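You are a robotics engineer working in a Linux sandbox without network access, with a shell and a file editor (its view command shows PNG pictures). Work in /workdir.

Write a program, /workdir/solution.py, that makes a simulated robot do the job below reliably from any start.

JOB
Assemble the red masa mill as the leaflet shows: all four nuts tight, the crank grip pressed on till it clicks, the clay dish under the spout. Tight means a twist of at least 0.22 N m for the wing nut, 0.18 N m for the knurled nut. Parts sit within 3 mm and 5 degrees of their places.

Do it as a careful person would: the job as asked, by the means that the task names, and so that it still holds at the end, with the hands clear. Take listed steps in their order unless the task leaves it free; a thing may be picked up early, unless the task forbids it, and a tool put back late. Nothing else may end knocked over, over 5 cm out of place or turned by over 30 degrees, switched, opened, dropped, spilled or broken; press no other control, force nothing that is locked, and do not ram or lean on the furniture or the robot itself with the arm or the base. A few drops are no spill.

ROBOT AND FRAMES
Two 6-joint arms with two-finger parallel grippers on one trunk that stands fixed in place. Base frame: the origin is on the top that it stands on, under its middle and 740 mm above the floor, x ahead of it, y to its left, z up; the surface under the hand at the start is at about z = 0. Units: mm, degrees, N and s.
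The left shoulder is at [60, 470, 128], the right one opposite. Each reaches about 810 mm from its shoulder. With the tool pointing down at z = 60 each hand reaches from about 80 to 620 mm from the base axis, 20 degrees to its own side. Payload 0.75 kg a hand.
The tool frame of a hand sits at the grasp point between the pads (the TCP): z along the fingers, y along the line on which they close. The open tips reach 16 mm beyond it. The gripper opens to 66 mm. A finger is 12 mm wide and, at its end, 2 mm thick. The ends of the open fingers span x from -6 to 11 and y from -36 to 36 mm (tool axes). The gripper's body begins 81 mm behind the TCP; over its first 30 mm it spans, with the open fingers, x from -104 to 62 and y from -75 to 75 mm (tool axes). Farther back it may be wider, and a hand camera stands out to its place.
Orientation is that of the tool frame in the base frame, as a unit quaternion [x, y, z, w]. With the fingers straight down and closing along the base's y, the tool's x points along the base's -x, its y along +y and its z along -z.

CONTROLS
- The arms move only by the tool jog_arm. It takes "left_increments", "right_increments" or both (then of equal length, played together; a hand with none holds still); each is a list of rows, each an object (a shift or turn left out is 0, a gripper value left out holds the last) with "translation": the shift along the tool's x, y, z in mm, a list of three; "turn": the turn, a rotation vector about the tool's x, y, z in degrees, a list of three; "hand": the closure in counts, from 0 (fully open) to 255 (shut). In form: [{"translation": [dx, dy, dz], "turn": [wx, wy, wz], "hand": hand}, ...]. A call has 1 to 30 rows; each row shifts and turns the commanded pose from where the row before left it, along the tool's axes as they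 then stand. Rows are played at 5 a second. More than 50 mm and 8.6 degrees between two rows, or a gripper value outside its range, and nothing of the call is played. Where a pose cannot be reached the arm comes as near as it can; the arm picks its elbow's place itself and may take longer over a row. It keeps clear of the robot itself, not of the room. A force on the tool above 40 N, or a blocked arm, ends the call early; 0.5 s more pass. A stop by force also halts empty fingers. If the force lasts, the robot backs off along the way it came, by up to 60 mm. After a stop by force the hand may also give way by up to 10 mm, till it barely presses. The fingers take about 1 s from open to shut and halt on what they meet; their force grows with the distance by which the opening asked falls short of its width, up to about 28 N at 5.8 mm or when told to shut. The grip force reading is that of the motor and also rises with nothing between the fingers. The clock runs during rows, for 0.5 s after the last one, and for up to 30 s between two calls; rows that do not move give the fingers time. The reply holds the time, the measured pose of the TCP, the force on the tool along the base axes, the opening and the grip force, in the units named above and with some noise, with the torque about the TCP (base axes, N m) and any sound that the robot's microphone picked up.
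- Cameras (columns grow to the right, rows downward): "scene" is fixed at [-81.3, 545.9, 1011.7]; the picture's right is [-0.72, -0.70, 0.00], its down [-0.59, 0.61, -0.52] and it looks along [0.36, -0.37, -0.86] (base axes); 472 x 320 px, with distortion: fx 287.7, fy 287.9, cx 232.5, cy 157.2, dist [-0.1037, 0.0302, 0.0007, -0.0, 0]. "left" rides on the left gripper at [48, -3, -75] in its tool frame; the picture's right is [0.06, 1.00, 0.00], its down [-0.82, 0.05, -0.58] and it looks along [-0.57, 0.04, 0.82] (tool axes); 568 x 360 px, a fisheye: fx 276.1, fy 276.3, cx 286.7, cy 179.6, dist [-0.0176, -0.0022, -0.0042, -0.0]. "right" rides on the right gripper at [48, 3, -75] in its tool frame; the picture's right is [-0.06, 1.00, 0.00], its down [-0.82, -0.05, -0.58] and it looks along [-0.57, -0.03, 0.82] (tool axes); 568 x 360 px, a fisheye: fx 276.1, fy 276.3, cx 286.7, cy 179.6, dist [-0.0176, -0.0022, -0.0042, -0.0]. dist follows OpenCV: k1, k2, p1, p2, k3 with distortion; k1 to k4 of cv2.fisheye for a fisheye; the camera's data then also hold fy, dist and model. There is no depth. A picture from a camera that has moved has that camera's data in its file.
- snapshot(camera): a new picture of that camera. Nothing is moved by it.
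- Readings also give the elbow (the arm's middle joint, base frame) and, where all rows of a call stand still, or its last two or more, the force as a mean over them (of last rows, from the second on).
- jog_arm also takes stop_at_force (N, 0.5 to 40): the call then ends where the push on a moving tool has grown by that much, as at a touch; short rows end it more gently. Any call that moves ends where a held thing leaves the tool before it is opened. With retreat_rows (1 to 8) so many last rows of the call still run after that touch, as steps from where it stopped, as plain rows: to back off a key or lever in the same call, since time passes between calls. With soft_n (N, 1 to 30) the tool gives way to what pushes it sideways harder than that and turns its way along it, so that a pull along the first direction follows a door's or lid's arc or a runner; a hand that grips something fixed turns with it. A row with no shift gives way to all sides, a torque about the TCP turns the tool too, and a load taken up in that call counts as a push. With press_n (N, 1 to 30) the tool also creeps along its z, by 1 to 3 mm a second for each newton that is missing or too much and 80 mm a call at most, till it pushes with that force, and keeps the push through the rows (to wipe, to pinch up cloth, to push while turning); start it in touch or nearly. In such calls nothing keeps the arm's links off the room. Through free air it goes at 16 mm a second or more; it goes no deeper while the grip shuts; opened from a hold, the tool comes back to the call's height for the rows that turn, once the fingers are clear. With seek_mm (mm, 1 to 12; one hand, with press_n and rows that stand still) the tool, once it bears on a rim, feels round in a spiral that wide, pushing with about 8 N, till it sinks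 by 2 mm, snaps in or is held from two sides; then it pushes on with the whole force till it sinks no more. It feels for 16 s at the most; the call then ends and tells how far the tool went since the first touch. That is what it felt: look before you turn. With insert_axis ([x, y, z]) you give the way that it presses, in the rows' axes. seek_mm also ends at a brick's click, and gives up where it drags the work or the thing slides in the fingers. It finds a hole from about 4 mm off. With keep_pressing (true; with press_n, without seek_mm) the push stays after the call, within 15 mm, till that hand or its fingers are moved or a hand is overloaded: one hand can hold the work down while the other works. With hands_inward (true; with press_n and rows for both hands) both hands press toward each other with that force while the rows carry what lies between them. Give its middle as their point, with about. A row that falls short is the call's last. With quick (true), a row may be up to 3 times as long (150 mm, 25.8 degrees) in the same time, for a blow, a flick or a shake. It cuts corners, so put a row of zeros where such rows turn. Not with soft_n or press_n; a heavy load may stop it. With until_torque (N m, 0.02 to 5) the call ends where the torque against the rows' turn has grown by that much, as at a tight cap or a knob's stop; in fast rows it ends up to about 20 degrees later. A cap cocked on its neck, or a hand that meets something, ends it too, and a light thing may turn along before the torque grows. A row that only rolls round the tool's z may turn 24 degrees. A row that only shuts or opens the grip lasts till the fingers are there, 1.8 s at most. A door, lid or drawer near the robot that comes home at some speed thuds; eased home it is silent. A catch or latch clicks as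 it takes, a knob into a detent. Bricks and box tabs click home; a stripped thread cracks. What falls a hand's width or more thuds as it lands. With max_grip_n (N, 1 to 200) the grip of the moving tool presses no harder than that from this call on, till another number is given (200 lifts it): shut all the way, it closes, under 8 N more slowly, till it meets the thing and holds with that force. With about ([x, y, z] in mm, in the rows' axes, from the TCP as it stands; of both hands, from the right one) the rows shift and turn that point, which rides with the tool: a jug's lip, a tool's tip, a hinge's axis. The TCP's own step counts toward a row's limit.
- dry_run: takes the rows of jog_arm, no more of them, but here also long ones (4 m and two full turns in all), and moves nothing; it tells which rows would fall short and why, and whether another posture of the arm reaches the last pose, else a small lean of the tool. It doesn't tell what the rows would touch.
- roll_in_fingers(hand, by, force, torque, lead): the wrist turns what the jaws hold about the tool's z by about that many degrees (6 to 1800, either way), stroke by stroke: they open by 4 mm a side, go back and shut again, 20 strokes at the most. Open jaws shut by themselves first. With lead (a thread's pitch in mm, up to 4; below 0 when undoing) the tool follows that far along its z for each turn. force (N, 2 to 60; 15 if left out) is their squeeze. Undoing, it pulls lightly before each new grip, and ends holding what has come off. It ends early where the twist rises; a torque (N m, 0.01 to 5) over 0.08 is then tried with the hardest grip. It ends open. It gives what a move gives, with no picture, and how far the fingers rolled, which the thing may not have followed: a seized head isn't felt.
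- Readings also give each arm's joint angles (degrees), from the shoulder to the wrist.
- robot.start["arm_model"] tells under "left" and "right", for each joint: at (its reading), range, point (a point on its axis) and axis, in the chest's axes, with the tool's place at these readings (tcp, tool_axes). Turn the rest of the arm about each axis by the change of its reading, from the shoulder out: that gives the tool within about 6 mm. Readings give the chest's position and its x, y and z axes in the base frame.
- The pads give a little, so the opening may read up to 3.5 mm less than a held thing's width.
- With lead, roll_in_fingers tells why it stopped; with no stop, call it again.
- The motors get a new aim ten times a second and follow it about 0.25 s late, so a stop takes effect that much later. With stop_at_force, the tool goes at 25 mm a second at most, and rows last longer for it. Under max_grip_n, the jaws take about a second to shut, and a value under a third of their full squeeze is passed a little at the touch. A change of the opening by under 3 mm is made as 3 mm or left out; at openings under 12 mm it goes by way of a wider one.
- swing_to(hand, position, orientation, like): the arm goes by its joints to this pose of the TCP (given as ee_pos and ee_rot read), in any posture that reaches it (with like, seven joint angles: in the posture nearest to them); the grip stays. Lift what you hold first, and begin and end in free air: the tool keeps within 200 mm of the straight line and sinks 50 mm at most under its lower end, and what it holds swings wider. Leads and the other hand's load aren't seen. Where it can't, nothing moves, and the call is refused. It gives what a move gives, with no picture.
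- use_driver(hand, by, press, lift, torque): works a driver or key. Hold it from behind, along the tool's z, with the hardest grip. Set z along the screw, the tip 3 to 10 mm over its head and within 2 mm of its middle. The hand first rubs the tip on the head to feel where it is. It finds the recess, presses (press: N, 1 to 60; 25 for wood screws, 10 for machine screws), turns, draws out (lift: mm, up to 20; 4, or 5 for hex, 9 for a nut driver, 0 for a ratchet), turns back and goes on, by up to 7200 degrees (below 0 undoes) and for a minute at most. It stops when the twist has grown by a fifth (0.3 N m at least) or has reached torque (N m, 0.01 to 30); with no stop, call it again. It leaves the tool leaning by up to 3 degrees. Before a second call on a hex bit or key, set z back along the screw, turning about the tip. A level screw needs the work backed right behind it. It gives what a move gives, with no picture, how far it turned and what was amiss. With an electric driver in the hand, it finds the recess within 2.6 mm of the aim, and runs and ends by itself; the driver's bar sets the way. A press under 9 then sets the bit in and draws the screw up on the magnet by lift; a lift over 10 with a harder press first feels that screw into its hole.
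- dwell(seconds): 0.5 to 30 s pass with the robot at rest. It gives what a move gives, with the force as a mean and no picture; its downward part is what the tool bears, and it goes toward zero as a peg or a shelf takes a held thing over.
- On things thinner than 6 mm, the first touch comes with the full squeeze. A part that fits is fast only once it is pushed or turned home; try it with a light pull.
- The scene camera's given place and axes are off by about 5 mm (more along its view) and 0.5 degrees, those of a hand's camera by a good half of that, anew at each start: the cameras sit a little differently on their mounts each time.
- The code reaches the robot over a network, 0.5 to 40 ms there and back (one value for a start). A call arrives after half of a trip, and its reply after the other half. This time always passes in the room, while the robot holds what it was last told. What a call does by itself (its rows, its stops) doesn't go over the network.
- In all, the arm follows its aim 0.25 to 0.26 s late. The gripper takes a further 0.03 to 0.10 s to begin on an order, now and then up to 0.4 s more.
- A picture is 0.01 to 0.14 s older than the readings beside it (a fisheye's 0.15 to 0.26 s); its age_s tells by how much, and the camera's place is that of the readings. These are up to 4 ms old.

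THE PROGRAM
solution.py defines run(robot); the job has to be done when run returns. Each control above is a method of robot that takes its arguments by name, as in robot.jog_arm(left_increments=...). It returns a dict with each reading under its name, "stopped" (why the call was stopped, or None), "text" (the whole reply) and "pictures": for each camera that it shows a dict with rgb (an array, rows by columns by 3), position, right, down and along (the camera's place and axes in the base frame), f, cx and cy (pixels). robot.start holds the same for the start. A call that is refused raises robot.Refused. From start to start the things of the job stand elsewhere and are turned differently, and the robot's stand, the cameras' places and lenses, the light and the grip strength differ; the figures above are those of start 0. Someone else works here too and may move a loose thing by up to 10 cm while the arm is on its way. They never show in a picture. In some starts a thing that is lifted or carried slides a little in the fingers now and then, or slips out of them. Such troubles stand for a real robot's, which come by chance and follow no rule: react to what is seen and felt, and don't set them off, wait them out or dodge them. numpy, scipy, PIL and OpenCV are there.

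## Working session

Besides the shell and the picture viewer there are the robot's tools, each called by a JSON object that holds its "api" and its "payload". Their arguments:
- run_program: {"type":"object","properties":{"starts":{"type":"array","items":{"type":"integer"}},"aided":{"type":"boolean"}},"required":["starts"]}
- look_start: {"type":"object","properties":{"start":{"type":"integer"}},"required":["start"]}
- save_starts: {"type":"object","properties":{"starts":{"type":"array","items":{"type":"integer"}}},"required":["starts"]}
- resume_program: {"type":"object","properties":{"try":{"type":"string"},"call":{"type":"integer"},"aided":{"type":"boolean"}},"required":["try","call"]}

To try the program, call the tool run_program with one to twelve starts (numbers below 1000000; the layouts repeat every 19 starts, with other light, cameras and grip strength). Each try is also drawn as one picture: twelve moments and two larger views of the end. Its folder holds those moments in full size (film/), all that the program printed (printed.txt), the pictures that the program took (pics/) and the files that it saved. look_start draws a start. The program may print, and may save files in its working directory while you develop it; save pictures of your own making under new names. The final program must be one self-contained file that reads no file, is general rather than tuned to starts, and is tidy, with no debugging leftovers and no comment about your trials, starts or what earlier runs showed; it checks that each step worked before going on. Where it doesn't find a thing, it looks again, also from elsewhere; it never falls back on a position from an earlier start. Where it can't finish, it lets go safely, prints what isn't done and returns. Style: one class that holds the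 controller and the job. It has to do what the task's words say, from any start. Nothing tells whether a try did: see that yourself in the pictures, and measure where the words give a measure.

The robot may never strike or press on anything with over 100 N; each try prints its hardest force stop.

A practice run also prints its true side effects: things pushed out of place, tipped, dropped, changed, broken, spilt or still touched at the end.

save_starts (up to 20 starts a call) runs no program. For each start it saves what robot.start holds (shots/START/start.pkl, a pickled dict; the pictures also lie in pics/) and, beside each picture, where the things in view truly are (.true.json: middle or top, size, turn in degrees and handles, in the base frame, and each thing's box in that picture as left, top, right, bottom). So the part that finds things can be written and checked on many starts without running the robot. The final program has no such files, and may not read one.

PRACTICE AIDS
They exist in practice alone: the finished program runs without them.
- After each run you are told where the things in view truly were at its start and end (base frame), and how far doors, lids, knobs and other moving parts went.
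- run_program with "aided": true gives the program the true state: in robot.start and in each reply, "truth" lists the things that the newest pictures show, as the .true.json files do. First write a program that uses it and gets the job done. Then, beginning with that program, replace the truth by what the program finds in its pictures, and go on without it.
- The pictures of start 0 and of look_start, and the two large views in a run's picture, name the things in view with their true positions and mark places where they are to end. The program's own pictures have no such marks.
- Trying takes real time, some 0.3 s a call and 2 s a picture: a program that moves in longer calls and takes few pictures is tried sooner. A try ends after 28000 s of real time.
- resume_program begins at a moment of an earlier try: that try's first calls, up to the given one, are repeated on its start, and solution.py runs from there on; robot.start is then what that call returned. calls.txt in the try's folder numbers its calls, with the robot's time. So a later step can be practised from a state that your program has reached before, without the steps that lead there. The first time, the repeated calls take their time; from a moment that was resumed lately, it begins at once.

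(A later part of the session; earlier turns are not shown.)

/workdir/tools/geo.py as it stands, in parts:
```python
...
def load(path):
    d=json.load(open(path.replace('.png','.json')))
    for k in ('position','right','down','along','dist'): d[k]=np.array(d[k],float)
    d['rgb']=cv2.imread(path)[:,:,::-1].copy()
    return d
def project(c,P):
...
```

View /workdir/v/a.png

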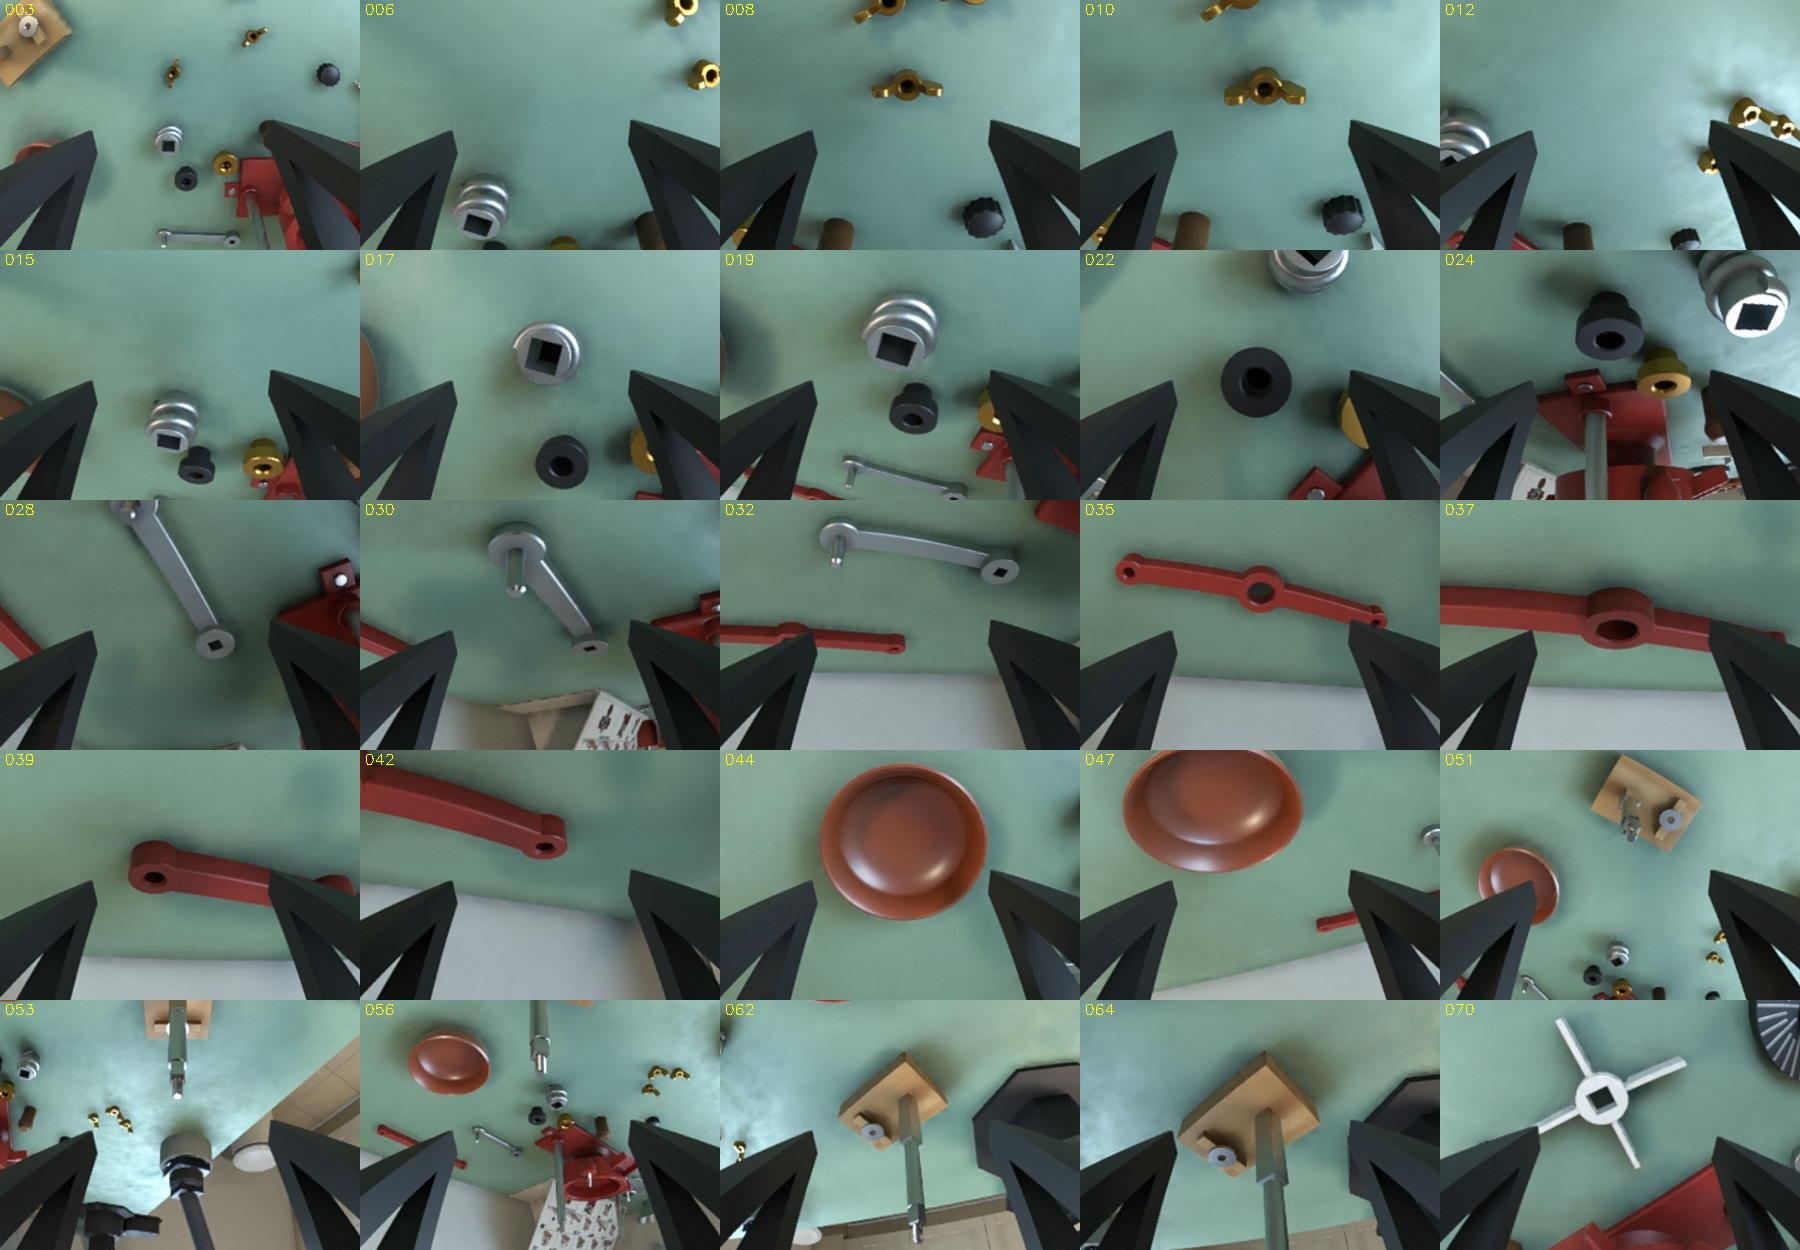

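View /workdir/v/b.png

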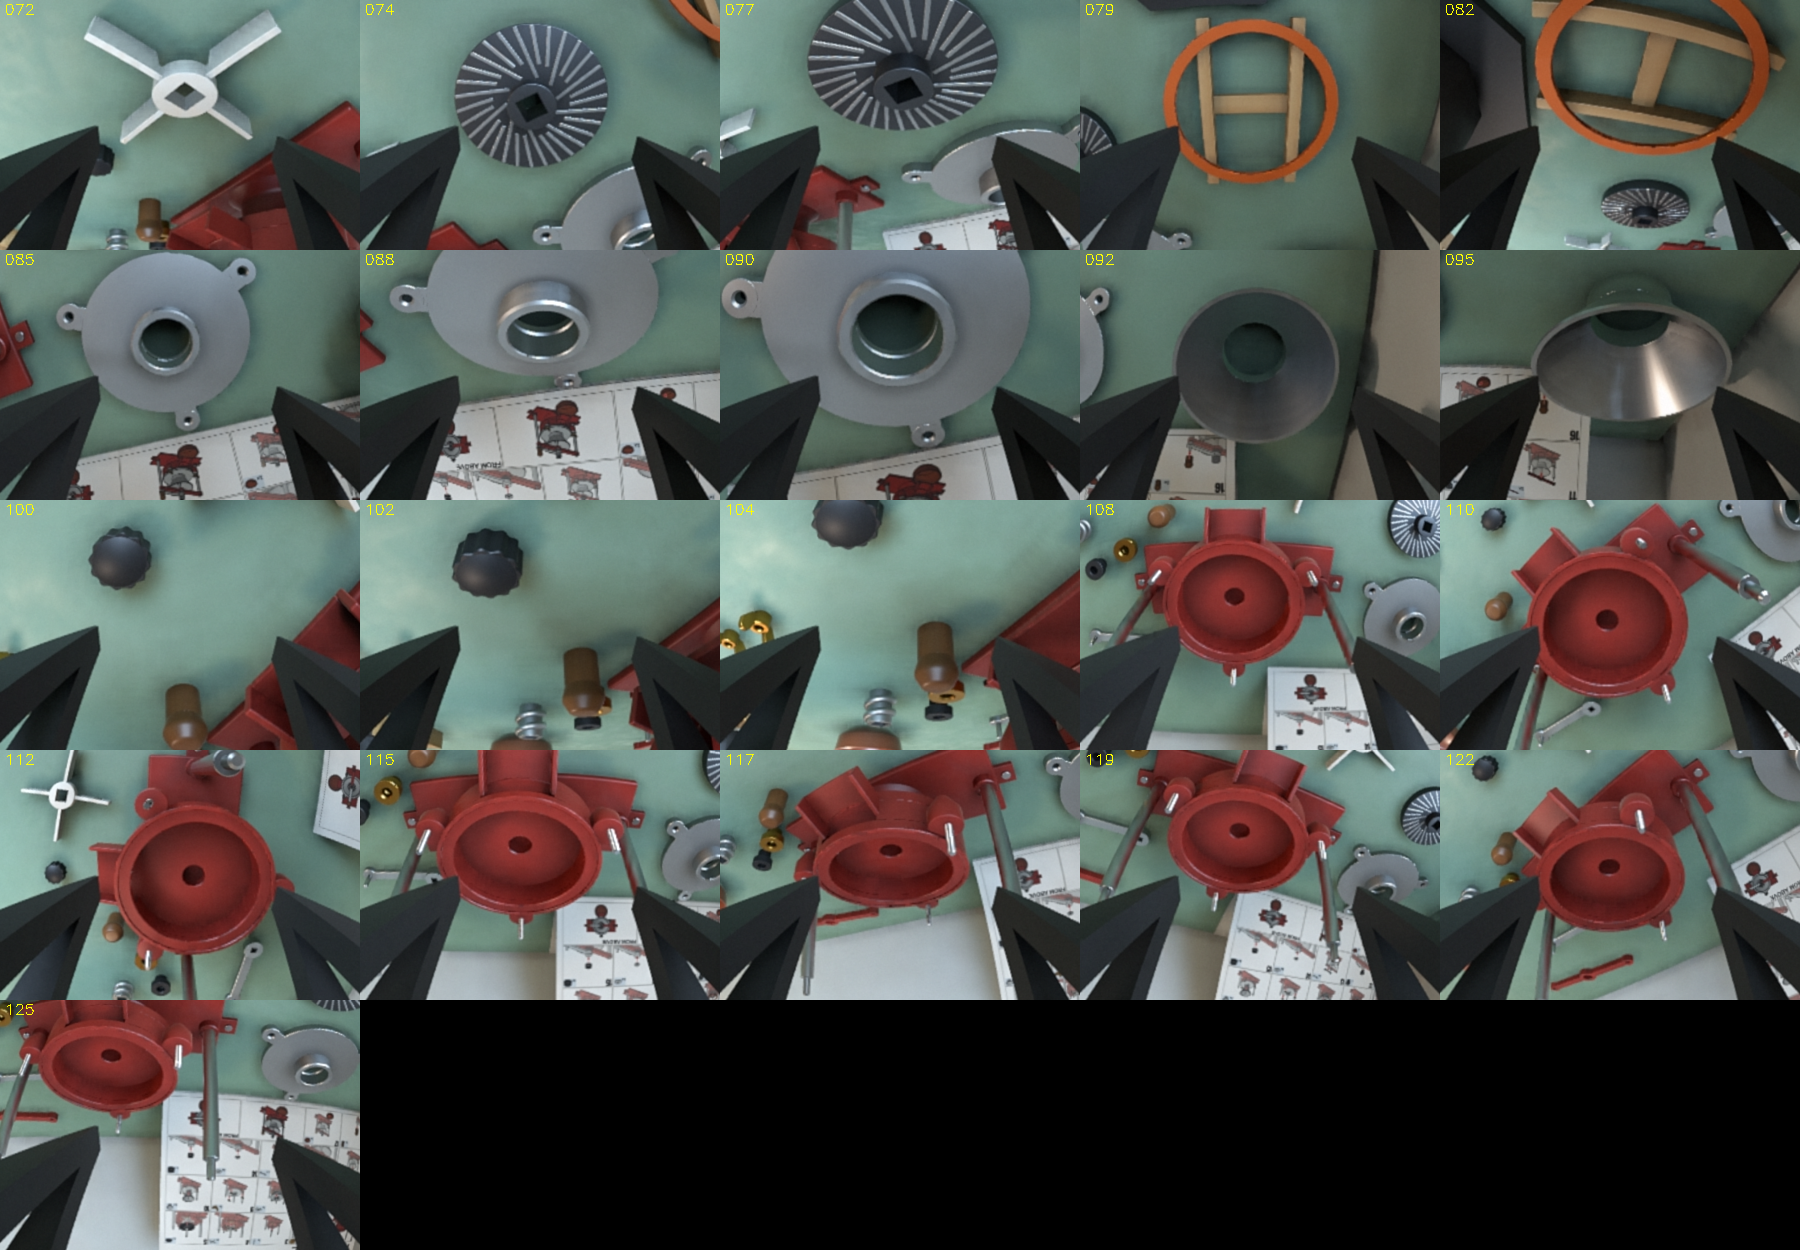

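```bash
cd /workdir; cat > tools/crop.py <<'E'
import sys, cv2, numpy as np
# crop.py dst cols size gain  file:x:y:half ...   (square crops with pixel ticks)
dst=sys.argv[1]; cols=int(sys.argv[2]); size=int(sys.argv[3]); gain=float(sys.argv[4]); out=[]
for a in sys.argv[5:]:
    f,x,y,h=a.split(':'); x,y,h=int(x),int(y),int(h); im=cv2.imread(f); s=size/(2*h)
    M=np.array([[s,0,-(x-h)*s],[0,s,-(y-h)*s]]); im=cv2.warpAffine(im,M,(size,size),flags=cv2.INTER_CUBIC)
    im=(255*(im/255.)**(1/gain)).astype(np.uint8)
    st=10 if h<=60 else 20 if h<130 else 50
    for u in range((x-h)//st*st+st,x+h,st): cv2.line(im,(int((u-x+h)*s),0),(int((u-x+h)*s),6),(0,255,255)); cv2.putText(im,str(u),(int((u-x+h)*s)-12,18),0,0.35,(0,255,255))
    for v in range((y-h)//st*st+st,y+h,st): cv2.line(im,(0,int((v-y+h)*s)),(6,int((v-y+h)*s)),(0,255,255)); cv2.putText(im,str(v),(8,int((v-y+h)*s)+4),0,0.35,(0,255,255))
    cv2.putText(im,f.split('/')[-1][:-4],(size-90,size-6),0,0.45,(255,255,0)); out.append(im)
while len(out)%cols: out.append(out[0]*0)
cv2.imwrite(dst,np.vstack([np.hstack(out[i:i+cols]) for i in range(0,len(out),cols)]))
E
P=runs/005_start4/pics; python3 tools/crop.py v/a.png 2 800 1.3 $P/108_left.png:260:100:125 $P/115_left.png:265:100:130 $P/117_left.png:290:120:130 runs/004_start4/pics/059_right.png:280:150:125
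```

```text
(no output)
```

View /workdir/v/a.png

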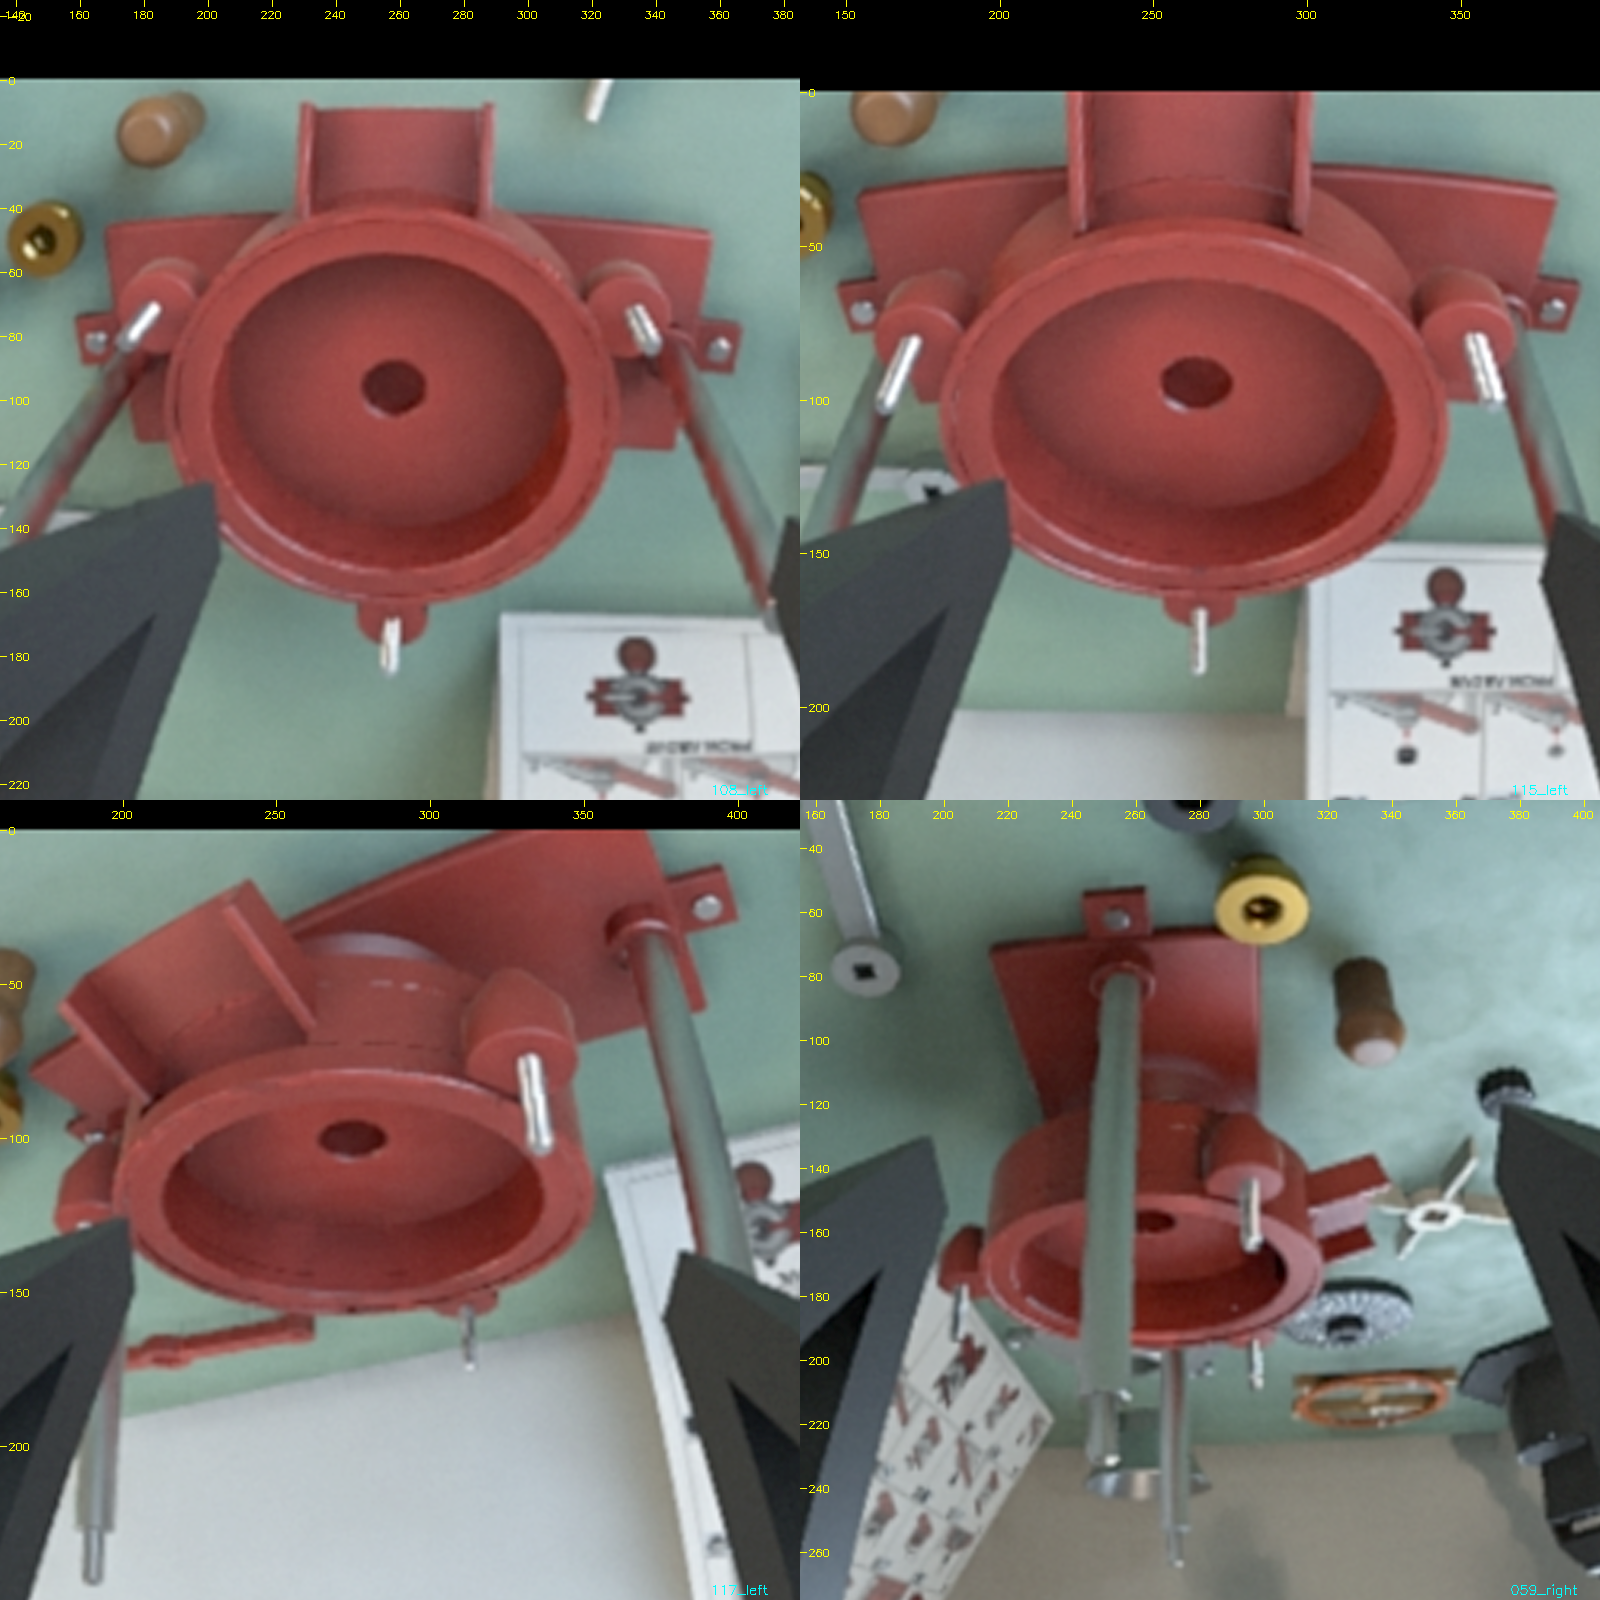

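```bash
cd /workdir; mkdir -p src; cat > src/a_math.py <<'E'
import itertools

import cv2
import numpy as np
from scipy import ndimage
from scipy.spatial.transform import Rotation

# ----------------------------------------------------------------------------------------------
# Poses: 4 x 4 matrices in millimetres. A twist is a shift (mm) and a rotation vector (rad).
# ----------------------------------------------------------------------------------------------

UP = np.array([0.0, 0.0, 1.0])
DEG = np.pi / 180


def rotation(vector):
    return cv2.Rodrigues(np.asarray(vector, float))[0]


def rotation_vector(matrix):
    return Rotation.from_matrix(matrix[:3, :3]).as_rotvec()


def pose(position=(0, 0, 0), axes=None):
    out = np.eye(4)
    out[:3, 3] = position
    if axes is not None:
        out[:3, :3] = axes
    return out


def upright(x, y, z=0.0, yaw=0.0):
    return pose((x, y, z), rotation(UP * yaw * DEG))


def inverse(p):
    return pose(-p[:3, :3].T @ p[:3, 3], p[:3, :3].T)


def carry(p, points):
    return np.asarray(points, float) @ p[:3, :3].T + p[:3, 3]


def shifted(p, shift):
    return pose(p[:3, 3] + shift, p[:3, :3])


def from_twist(twist):
    return pose(twist[:3], rotation(twist[3:]))


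def to_twist(p):
    return np.r_[p[:3, 3], rotation_vector(p)]


def adjoint(p):
    """Takes a twist from the frame p to its parent."""
    out = np.zeros((6, 6))
    out[:3, :3] = out[3:, 3:] = p[:3, :3]
    out[:3, 3:] = np.cross(p[:3, 3], p[:3, :3].T).T
    return out


def spread(*sigmas):
    """Covariance of a twist from three spreads in mm and three in degrees."""
    return np.diag(np.r_[sigmas[:3], np.multiply(sigmas[3:], DEG)] ** 2)


def unit(vectors):
    vectors = np.asarray(vectors, float)
    return vectors / (np.linalg.norm(vectors, axis=-1, keepdims=True) + 1e-12)


def wrap(angle, period=360.0):
    return (angle + period / 2) % period - period / 2


def yaw_of(p):
    return np.degrees(np.arctan2(p[1, 0] - p[0, 1], p[0, 0] + p[1, 1]))


def tilt_of(p):
    return np.degrees(np.arccos(np.clip(p[2, 2], -1, 1)))


def heading(vector):
    return np.degrees(np.arctan2(vector[1], vector[0]))


def direction(angle):
    return np.array([np.cos(angle * DEG), np.sin(angle * DEG), 0.0])


def tool_axes(azimuth, lean):
    """Axes of a tool that leans from straight down so that its tips point towards the azimuth."""
    return rotation(UP * azimuth * DEG) @ rotation((0, -lean * DEG, 0)) @ np.diag([-1.0, 1.0, -1.0])


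def between(a, b, share):
    turn = rotation_vector(inverse(a) @ b)
    return pose(a[:3, 3] + share * (b[:3, 3] - a[:3, 3]), a[:3, :3] @ rotation(share * turn))


E
cat > src/b_shape.py <<'E'
# ----------------------------------------------------------------------------------------------
# Shapes: what a part looks like from a given eye, and what it hides.
# ----------------------------------------------------------------------------------------------

class Shape:
    """Turned surfaces about upright axes and boxes, with the edges that show in a picture."""

    def __init__(self):
        self.cones, self.boxes, self.rings, self.lines, self.flanks = [], [], [], [], []

    def turned(self, profile, at=(0, 0), rings=None, flanks=None):
        """A surface turned from (radius, height) corners; rings and flanks pick those that show."""
        for i, (a, b) in enumerate(zip(profile, profile[1:])):
            self.cones.append((*at, *a, *b))
            if a[1] != b[1] and (flanks is None or i in flanks):
                self.flanks.append((*at, *a, *b))
        self.rings += [(*at, *c) for i, c in enumerate(profile) if c[0] > 0 and (rings is None or i in rings)]
        return self

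    def box(self, low, high, frame=None, edges='xyz'):
        frame = np.eye(4) if frame is None else frame
        self.boxes.append((inverse(frame), np.array(low, float), np.array(high, float)))
        for axis in ('xyz'.index(name) for name in edges):
            for corner in itertools.product(*zip(low, high)):
                if corner[axis] == low[axis]:
                    end = np.array(corner, float)
                    end[axis] = high[axis]
                    self.lines.append(carry(frame, [corner, end]))
        return self

    def path(self, *corners):
        self.lines += [np.array(pair, float) for pair in zip(corners, corners[1:])]
        return self

    def square(self, side, z):
        h = side / 2
        return self.path((h, h, z), (-h, h, z), (-h, -h, z), (h, -h, z), (h, h, z))

    def outline(self, eye, step):
        """Points on the edges as seen from the eye, about a step apart, and their tangents."""
        points, tangents, lines = [], [], list(self.lines)
        for x, y, r, z in self.rings:
            count = max(12, int(2 * np.pi * r / step))
            a = np.arange(count) * 2 * np.pi / count
            points.append(np.c_[x + r * np.cos(a), y + r * np.sin(a), np.full(count, z)])
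            tangents.append(np.c_[-np.sin(a), np.cos(a), np.zeros(count)])
        for x, y, r0, z0, r1, z1 in self.flanks:
            away = np.hypot(eye[0] - x, eye[1] - y)
            at_eye = r0 + (r1 - r0) * (eye[2] - z0) / (z1 - z0)
            if away > abs(at_eye):
                for side in (1, -1):
                    a = np.arctan2(eye[1] - y, eye[0] - x) + side * np.arccos(at_eye / away)
                    lines.append(np.array([(x + r * np.cos(a), y + r * np.sin(a), z) for r, z in ((r0, z0), (r1, z1))]))
        for a, b in lines:
            count = max(1, int(np.linalg.norm(b - a) / step))
            points.append(a + np.outer((np.arange(count) + 0.5) / count, b - a))
            tangents.append(np.tile(unit(b - a), (count, 1)))
        return np.vstack(points), np.vstack(tangents)

    def depth(self, origins, ways, near=0.0):
        """How far each ray goes before it meets the shape (infinite where it passes by)."""
        origins, ways = np.broadcast_arrays(np.asarray(origins, np.float32), np.asarray(ways, np.float32))
        best = np.full(len(ways), np.inf, np.float32)
        with np.errstate(all='ignore'):
            for x, y, r0, z0, r1, z1 in self.cones:
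                ox, oy, oz = origins[:, 0] - x, origins[:, 1] - y, origins[:, 2]
                dx, dy, dz = ways.T
                if z0 == z1:
                    t = (z0 - oz) / dz
                    r = np.hypot(ox + t * dx, oy + t * dy)
                    best = np.where((t > near) & (t < best) & (r >= min(r0, r1)) & (r <= max(r0, r1)), t, best)
                    continue
                slope = (r1 - r0) / (z1 - z0)
                r = r0 + slope * (oz - z0)
                a = dx * dx + dy * dy - (slope * dz) ** 2
                b = ox * dx + oy * dy - r * slope * dz
                root = np.sqrt(b * b - a * (ox * ox + oy * oy - r * r))
                for t in ((-b - root) / a, (-b + root) / a):
                    z = oz + t * dz
                    best = np.where((t > near) & (t < best) & (z >= min(z0, z1)) & (z <= max(z0, z1)), t, best)
            for frame, low, high in self.boxes:
                o, d = carry(frame, origins), ways @ frame[:3, :3].T
                a, b = (low - o) / d, (high - o) / d
                enter, leave = np.minimum(a, b).max(1), np.maximum(a, b).min(1)
                t = np.maximum(enter, near)
                best = np.where((leave > t) & (t < best), t, best)
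        return best

    def hides(self, points, eye, near=1.0):
        ways = eye - points
        return self.depth(points, unit(ways), near) < np.linalg.norm(ways, axis=1)


E
cat > tools/init_mill.py <<'E'
import sys; sys.path.insert(0,'/workdir/tools')
from geo import *
from scipy.optimize import least_squares
P='/workdir/runs/005_start4/pics/'
C=[load(P+'108_left.png'),load(P+'115_left.png'),load(P+'117_left.png'),load('/workdir/runs/004_start4/pics/059_right.png')]
cv=[lambda x,y:(135+x/3.2,-25+y/3.2),lambda x,y:(135+(x-800)/3.077,-30+y/3.077),lambda x,y:(160+x/3.077,-10+(y-800)/3.077),lambda x,y:(155+(x-800)/3.2,25+(y-800)/3.2)]
O=[dict(hole=(394,387),sRb=(152,308),sRt=(125,345),sLb=(633,312),sLt=(652,347),sBb=(392,624),sBt=(390,667),bR=(96,342),bL=(720,349),fR=(106,234),fL=(712,238),kR=(136,441),kL=(676,449),spR=(300,104),spL=(493,104)),
dict(hole=(1196,382),sRb=(912,341),sRt=(886,405),sLb=(1475,338),sLt=(1495,403),sBb=(1200,612),sBt=(1199,668),bR=(863,311),bL=(1553,309),fR=(858,200),fL=(1557,198)),
dict(hole=(352,1139),sLb=(526,1058),sLt=(541,1146),sBb=(467,1310),sBt=(470,1365),bL=(707,907),kL=(706,1007),pRt=(94,1580),pRs=(96,1528),fR=(30,1072),spL=(232,897),spR=(60,1007)),
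dict(bR=(1116,917),pRs=(1106,1392),pRt=(1104,1455),pLt=(1176,1563),pLs=(1175,1528),sRb=(1249,1182),sRt=(1252,1245),sBt=(957,1337),sLt=(1256,1385),kR=(990,950),hole=(1152,1221))]
names='zh zb zt yb zbo xf yf zf xs ys zs yp zps zpt'.split(); x0=[60,90,112,135,10,48,120,10,115,30,60,108,175,190]
def pts(v):
    d=dict(zip(names,v)); R=86; globals().update(d)
    o=dict(hole=(0,0,zh),bR=(0,-yb,zbo),bL=(0,yb,zbo),fR=(-xf,-yf,zf),fL=(-xf,yf,zf),kR=(xf,-yf,zf),kL=(xf,yf,zf),spR=(-xs,-ys,zs),spL=(-xs,ys,zs),pRs=(0,-yp,zps),pRt=(0,-yp,zpt),pLs=(0,yp,zps),pLt=(0,yp,zpt))
    for n,a in (('R',-120),('L',120),('B',0)):
        for e,z in (('b',zb),('t',zt)): o['s'+n+e]=(R*np.cos(np.radians(a)),R*np.sin(np.radians(a)),z)
    return o
def res(x):
    o=pts(x[:14]); m=x[14:17]; r=[]; Rm=Rot.from_euler('z',m[2],degrees=True)
    for i,c in enumerate(C):
        e=x[17+6*i:23+6*i]; c=dict(c); Re=Rot.from_rotvec(e[3:],degrees=True); c['position']=c['position']+e[:3]
        for k in ('right','down','along'): c[k]=Re.apply(c[k])
        for n,uv in O[i].items(): r+=list((project(c,Rm.apply(o[n])+[m[0],m[1],0])[0]-cv[i](*uv))/0.7)
        r+=list(e/[5,5,5,3,3,3])
    r.append((x[7]-10)/1)
    return r
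s=least_squares(res,x0+[372,112,0]+[0]*24,loss='soft_l1'); np.set_printoptions(precision=1,suppress=True)
print(dict(zip(names,s.x.round(1).tolist()))); print(s.x[14:17]); print(s.x[17:].reshape(4,6)); print(np.std(s.fun))
E
python3 tools/init_mill.py
```

```text
{'zh': 62.8, 'zb': 91.4, 'zt': 116.8, 'yb': 131.2, 'zbo': 10.4, 'xf': 49.2, 'yf': 120.1, 'zf': 10.3, 'xs': 102.3, 'ys': 29.5, 'zs': 64.4, 'yp': 106.4, 'zps': 180.1, 'zpt': 198.4}
[391.2  93.8   0.4]
[[-1.6 -1.2 -5.9  2.6 -2.6  0.3]
 [ 0.8 -1.6 -3.6  2.2 -3.1 -0.6]
 [ 1.7 -1.5 -1.2  2.2 -2.9 -1.5]
 [-0.9  7.1  1.4 -1.1 -0.1  1.1]]
0.6172135042277391
```

```bash
cd /workdir; cat > tools/eng.py <<'E'
# development copy of the engine for shape calibration
exec(open('/workdir/src/a_math.py').read()); exec(open('/workdir/src/b_shape.py').read())
import json, pickle, glob
np.set_printoptions(precision=2,suppress=True,linewidth=200)
def loadpic(path):
    d=json.load(open(path.replace('.png','.json'))); d['rgb']=cv2.imread(path)[:,:,::-1].copy(); return d
class View:
    def __init__(s,pic):
        s.pic=pic; s.f=np.array([pic['f'],pic['fy']]); s.c=np.array([pic['cx'],pic['cy']]); s.k=np.array(pic['dist'])
        s.cam=pose(pic['position'],Rotation.from_matrix(np.array([pic['right'],pic['down'],pic['along']]).T).as_matrix())
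        im=cv2.GaussianBlur(pic['rgb'].astype(np.float32),(0,0),0.7); s.image=im
        s.gx=cv2.Scharr(im,-1,1,0)/32; s.gy=cv2.Scharr(im,-1,0,1)/32
        s.level=cv2.GaussianBlur(im.mean(2),(0,0),2)
        h,w=im.shape[:2]; s.open=np.zeros((h,w),np.uint8); cv2.circle(s.open,(int(s.c[0]),int(s.c[1])),280,1,-1)
        s.open[:2]=s.open[-2:]=0; s.open[:,:2]=s.open[:,-2:]=0
    def rough_fingers(s):
        cv2.fillPoly(s.open,[np.array([(210,118),(212,160),(150,360),(0,360),(0,150),(90,160)]),np.array([(368,120),(366,165),(425,360),(568,360),(568,175),(480,175)])],0); return s
    def project(s,P):
        r=np.hypot(P[:,0],P[:,1])+1e-9; t=np.arctan2(r,P[:,2]); k=s.k; t2=t*t
        return s.c+s.f*P[:,:2]*(t*(1+t2*(k[0]+t2*(k[1]+t2*(k[2]+t2*k[3]))))/r)[:,None]
    def rays(s,uv):
        m=(np.atleast_2d(uv)-s.c)/s.f; d=np.linalg.norm(m,axis=1)+1e-9; t=d.copy(); k=s.k
        for _ in range(8): t2=t*t; t=d/(1+t2*(k[0]+t2*(k[1]+t2*(k[2]+t2*k[3]))))
        return np.c_[m*(np.sin(t)/d)[:,None],np.cos(t)]
    def at(s,im,uv,mode=cv2.INTER_LINEAR):
        uv=uv.astype(np.float32)
        if uv.ndim==2: return cv2.remap(im,uv[:,None],None,mode)[:,0]
        return cv2.remap(im,uv,None,mode)
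    def samples(s,shape,rel,step,others=()):
        eye=inverse(rel)[:3,3]; P,T=shape.outline(eye,step); Pc=carry(rel,P); uv=s.project(Pc)
        ok=(s.at(s.open,uv,cv2.INTER_NEAREST)>0)&(Pc[:,2]>0); ok[ok]=~shape.hides(P[ok],eye)
        for sh,r2 in others:
            i=inverse(r2); ok[ok]=~sh.hides(carry(i,Pc[ok]),i[:3,3])
        return P,T,ok
    def match(s,Pc,Tc,reach):
        uv=s.project(Pc); t=unit(s.project(Pc+0.1*Tc)-uv); n=np.c_[-t[:,1],t[:,0]]
        off=np.arange(-reach,reach+.01,0.5); grid=uv[:,None]+off[None,:,None]*n[:,None]
        gx,gy=s.at(s.gx,grid,cv2.INTER_CUBIC),s.at(s.gy,grid,cv2.INTER_CUBIC)
        g=np.linalg.norm(gx*n[:,None,:1]+gy*n[:,None,1:],axis=2); gt=np.linalg.norm(gx*t[:,None,:1]+gy*t[:,None,1:],axis=2)
        peak=(g[:,1:-1]>=g[:,:-2])&(g[:,1:-1]>g[:,2:])
        st=np.maximum(g-gt,0)/(s.at(s.level,uv)[:,None]+20)*s.at(s.open,grid,cv2.INTER_NEAREST)
        st=st**2/(st**2+0.04**2)
        sc=peak*st[:,1:-1]*np.exp(-0.5*(off[1:-1]/(reach/2))**2); j=sc.argmax(1)+1; i=np.arange(len(uv))
        a,b,c=g[i,j-1],g[i,j],g[i,j+1]; d=off[j]+0.25*(a-c)/np.minimum(a-2*b+c,-1e-6)
        w=st[i,j]*peak[i,j-1]; d=np.where(w>0,d,0)
        G=np.stack([((s.project(Pc+0.05*e)-uv)*n).sum(1)/0.05 for e in np.eye(3)],1)
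        return uv,n,d,w,G
    def draw(s,items,box,size=700,gain=1.3):
        x,y,h=box; k=size/(2*h); M=np.array([[k,0,-(x-h)*k],[0,k,-(y-h)*k]])
        im=cv2.warpAffine(s.pic['rgb'][:,:,::-1].copy(),M,(size,size),flags=cv2.INTER_CUBIC); im=(255*(im/255.)**(1/gain)).astype(np.uint8)
        for uv,col in items:
            for p in (uv-[x-h,y-h])*k: cv2.circle(im,(int(round(p[0])),int(round(p[1]))),1,col,-1)
        return im
def sheet(ims,cols,dst):
    ims=list(ims)
    while len(ims)%cols: ims.append(ims[0]*0)
    cv2.imwrite(dst,np.vstack([np.hstack(ims[i:i+cols]) for i in range(0,len(ims),cols)]))
def shape_fit(make,params,free,views,rels,step,reaches,prior=None,psig=3.0,verbose=True):
    """joint fit of shape parameters and the pose in each view; prior(i,rel)->(J,r) on a twist in the camera frame"""
    params=dict(params); p0=dict(params); rels=[r.copy() for r in rels]; m=len(free); N=m+6*len(views)
    for reach in reaches:
        H=np.zeros((N,N)); b=np.zeros(N); stat=[]
        sh=make(**params); sh2=[make(**{**params,k:params[k]+1e-4}) for k in free]
        for i,v in enumerate(views):
            P,T,ok=v.samples(sh,rels[i],step); eye=inverse(rels[i])[:3,3]; R=rels[i][:3,:3]
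            Pc=carry(rels[i],P[ok]); uv,n,d,w,G=v.match(Pc,T[ok]@R.T,reach)
            Jm=np.zeros((len(d),N)); Jm[:,m+6*i:m+6*i+6]=np.c_[G,np.cross(Pc,G)]
            for k,s2 in enumerate(sh2):
                P2=s2.outline(eye,step)[0]
                if len(P2)==len(P): Jm[:,k]=(((P2-P)[ok]/1e-4)@R.T*G).sum(1)
            w=w/(1+(d/(reach/4))**2)**2/0.5**2/4; H+=Jm.T@(Jm*w[:,None]); b+=Jm.T@(w*d); stat.append(np.sqrt((w*d*d).sum()/w.sum()))
            if prior:
                Jp,r=prior(i,rels[i]); sl=slice(m+6*i,m+6*i+6); H[sl,sl]+=Jp.T@Jp; b[sl]+=Jp.T@r
        for k,name in enumerate(free): H[k,k]+=1/psig**2; b[k]+=(p0[name]-params[name])/psig**2
        H+=np.eye(N)*1e-4; dx=np.linalg.solve(H,b)
        for k,name in enumerate(free): params[name]+=dx[k]
        rels=[from_twist(dx[m+6*i:m+6*i+6])@r for i,r in enumerate(rels)]
    if verbose:
        C=np.linalg.inv(H); print(' '.join(f'{k}={params[k]:.2f}({np.sqrt(C[i,i]):.2f})' for i,k in enumerate(free))); print('rms',np.array(stat))
    return params,rels
def overlay(v,sh,rel,step,size=600,pad=1.15):
    P,T,ok=v.samples(sh,rel,step); uv=v.project(carry(rel,P[ok])); c=(uv.max(0)+uv.min(0))/2; h=(uv.max(0)-uv.min(0)).max()/2*pad
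    return v.draw([(uv,(255,255,0))],(c[0],c[1],h),size)
E
cat > tools/fit_mill.py <<'E'
exec(open('/workdir/tools/eng.py').read())
def mill(ro,rl,ri,zr,zl,zh,rh,zu,rb,zb,zbl,rs,zt,Rs,xf,yf,zf,yp,rp,zps,rpp,zpt,xt,yt,zta,xs,ys,zs,rped,rpf,zpf):
    s=Shape()
    s.turned([(rh,zh-14),(rh,zh),(ri,zh),(ri,zr),(rl,zr),(rl,zl),(ro,zl),(ro,zu),(rped,zu),(rped,zf)],rings=(1,3,6,7),flanks=(6,))
    for a in (0,120,240):
        at=Rs*direction(a)[:2]
        s.turned([(0,zt),(rs,zt),(rs,zb)],at,rings=(1,)); s.turned([(0,zb),(rb,zb),(rb,zbl),(0,zbl)],at,rings=(1,))
    for y in (-1,1):
        s.turned([(0,zpt),(rpp,zpt),(rpp,zps),(rp,zps),(rp,zpf),(rpf,zpf),(rpf,zf)],(0,y*yp),rings=(1,3),flanks=(1,3))
        s.box((-xt,min(y*yf,y*yt),0),(xt,max(y*yf,y*yt),zta))
    s.box((-xf,-yf,0),(xf,yf,zf))
    s.box((-xs,-ys,zs-16),(-60,ys,zs+8),edges='')
    s.path((-xs,-ys,zs),(-72,-ys,zs+12)); s.path((-xs,ys,zs),(-72,ys,zs+12)); s.lines=s.lines[:-2]
    return s
par=dict(ro=73,rl=70,ri=58,zr=93,zl=95,zh=62.8,rh=11,zu=52,rb=13,zb=91.4,zbl=70,rs=3,zt=116.8,Rs=86,xf=49.2,yf=120,zf=10,yp=106.4,rp=8,zps=180,rpp=4,zpt=198,xt=11,yt=141,zta=6,xs=103,ys=30,zs=64,rped=40,rpf=13,zpf=18)
if __name__=='__main__':
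    fs=[f'/workdir/runs/005_start4/pics/{n}_left.png' for n in (108,110,112,115,117,119,122,125)]+[f'/workdir/runs/004_start4/pics/{n}.png' for n in ('000_left','020_left','027_left','031_left','036_left','039_left','043_right','047_right','050_right','054_right','059_right','062_right')]
    V=[View(loadpic(f)).rough_fingers() for f in fs]; M=upright(391.2,93.8,0,0.4); rels=[]
    sh=mill(**par)
    for f,v in zip(fs,V):
        cam=v.cam.copy()
        if 'left' in f: cam=pose(cam[:3,3]+[0,-1.4,-3.5],rotation(np.array([2.3,-2.9,-.6])*DEG)@cam[:3,:3])
        else: cam=pose(cam[:3,3]+[-1,7,1.4],rotation(np.array([-1.1,-.1,1.1])*DEG)@cam[:3,:3])
        rels.append(inverse(cam)@M)
    _,rels=shape_fit(mill,par,[],V,rels,2.5,[16,16,12,12,8,8,6,4])
    free='ro ri zr zl zh rh zu rb zb rs zt xf yf zf yp rp zps rpp zpt xt yt zta'.split()
    par,rels=shape_fit(mill,par,free,V,rels,2.5,[5,5,4,4,3,3,3,2.5,2.5])
    pickle.dump((fs,par,rels),open('/workdir/v/mill.pkl','wb'))
    sh=mill(**par); sheet([overlay(V[i],sh,rels[i],2.5,640,1.02) for i in (1,3,4,11,16,18)],3,'/workdir/v/a.png')
    for f,v,r in zip(fs,V,rels):
        cam=M@inverse(r); print(f[-13:],cam[:3,3]-v.cam[:3,3],rotation_vector(cam@inverse(v.cam))/DEG)
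E
time python3 tools/fit_mill.py
```

```text
rms [0.49 0.52 0.56 0.58 0.58 0.55 0.57 0.6  0.55 0.66 0.54 0.58 0.61 0.53 0.53 0.53 0.55 0.51 0.54 0.55]
ro=74.29(0.07) ri=59.37(0.06) zr=87.21(0.20) zl=90.13(0.20) zh=58.76(0.23) rh=11.01(0.07) zu=49.88(0.28) rb=13.05(0.07) zb=86.51(0.24) rs=2.67(0.05) zt=112.95(0.28) xf=51.15(0.07) yf=120.86(0.13) zf=6.13(0.21) yp=107.46(0.09) rp=7.29(0.02) zps=176.89(0.29) rpp=3.97(0.05) zpt=194.92(0.30) xt=11.92(0.09) yt=140.94(0.17) zta=4.07(0.26)
rms [0.28 0.27 0.3  0.25 0.26 0.27 0.27 0.36 0.28 0.46 0.27 0.27 0.39 0.27 0.29 0.32 0.33 0.29 0.32 0.27]
/108_left.png [-2.42 -2.82 -9.32] [ 2.8  -2.72  0.54]
/110_left.png [-5.37 -1.18 -7.36] [ 3.21 -2.62  0.34]
/112_left.png [-3.37 -0.4  -4.44] [ 3.57 -2.02  0.11]
/115_left.png [-0.18 -1.24 -7.05] [ 2.19 -3.16 -0.57]
/117_left.png [ 0.43 -1.32 -5.63] [ 2.14 -3.08 -1.39]
/119_left.png [-0.35 -1.39 -7.27] [ 1.8  -3.41  0.08]
/122_left.png [-1.38  0.16 -7.31] [ 3.01 -2.44 -0.58]
/125_left.png [ -2.22   1.25 -20.65] [ 1.64 -5.4  -0.77]
/000_left.png [-3.12 -3.11 -9.23] [ 3.12 -2.45  0.66]
/020_left.png [13.75 -6.77  4.45] [3.24 0.77 0.54]
/027_left.png [-5.73  1.07 -5.43] [ 2.98 -2.54  0.48]
/031_left.png [-2.08  1.05 -7.64] [ 3.24 -2.13 -1.  ]
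/036_left.png [  4.93  -3.14 -10.8 ] [ 2.28 -2.54 -1.91]
/039_left.png [-1.78 -2.31 -9.32] [ 2.56 -2.92  0.52]
043_right.png [-3.23  3.88 -5.39] [ 0.09 -0.97 -0.32]
047_right.png [-2.9   5.02 -3.29] [-0.25 -0.62  0.29]
050_right.png [-3.03  4.76 -2.85] [-0.47 -0.48  0.24]
054_right.png [-1.71  4.1  -3.96] [-0.18 -0.73  0.88]
059_right.png [-1.74  4.8  -3.45] [-0.89 -0.17  1.05]
062_right.png [-2.68  3.19 -3.94] [ 0.15 -1.39  0.2 ]
real	0m12.066s
user	0m22.684s
sys	0m0.359s
```

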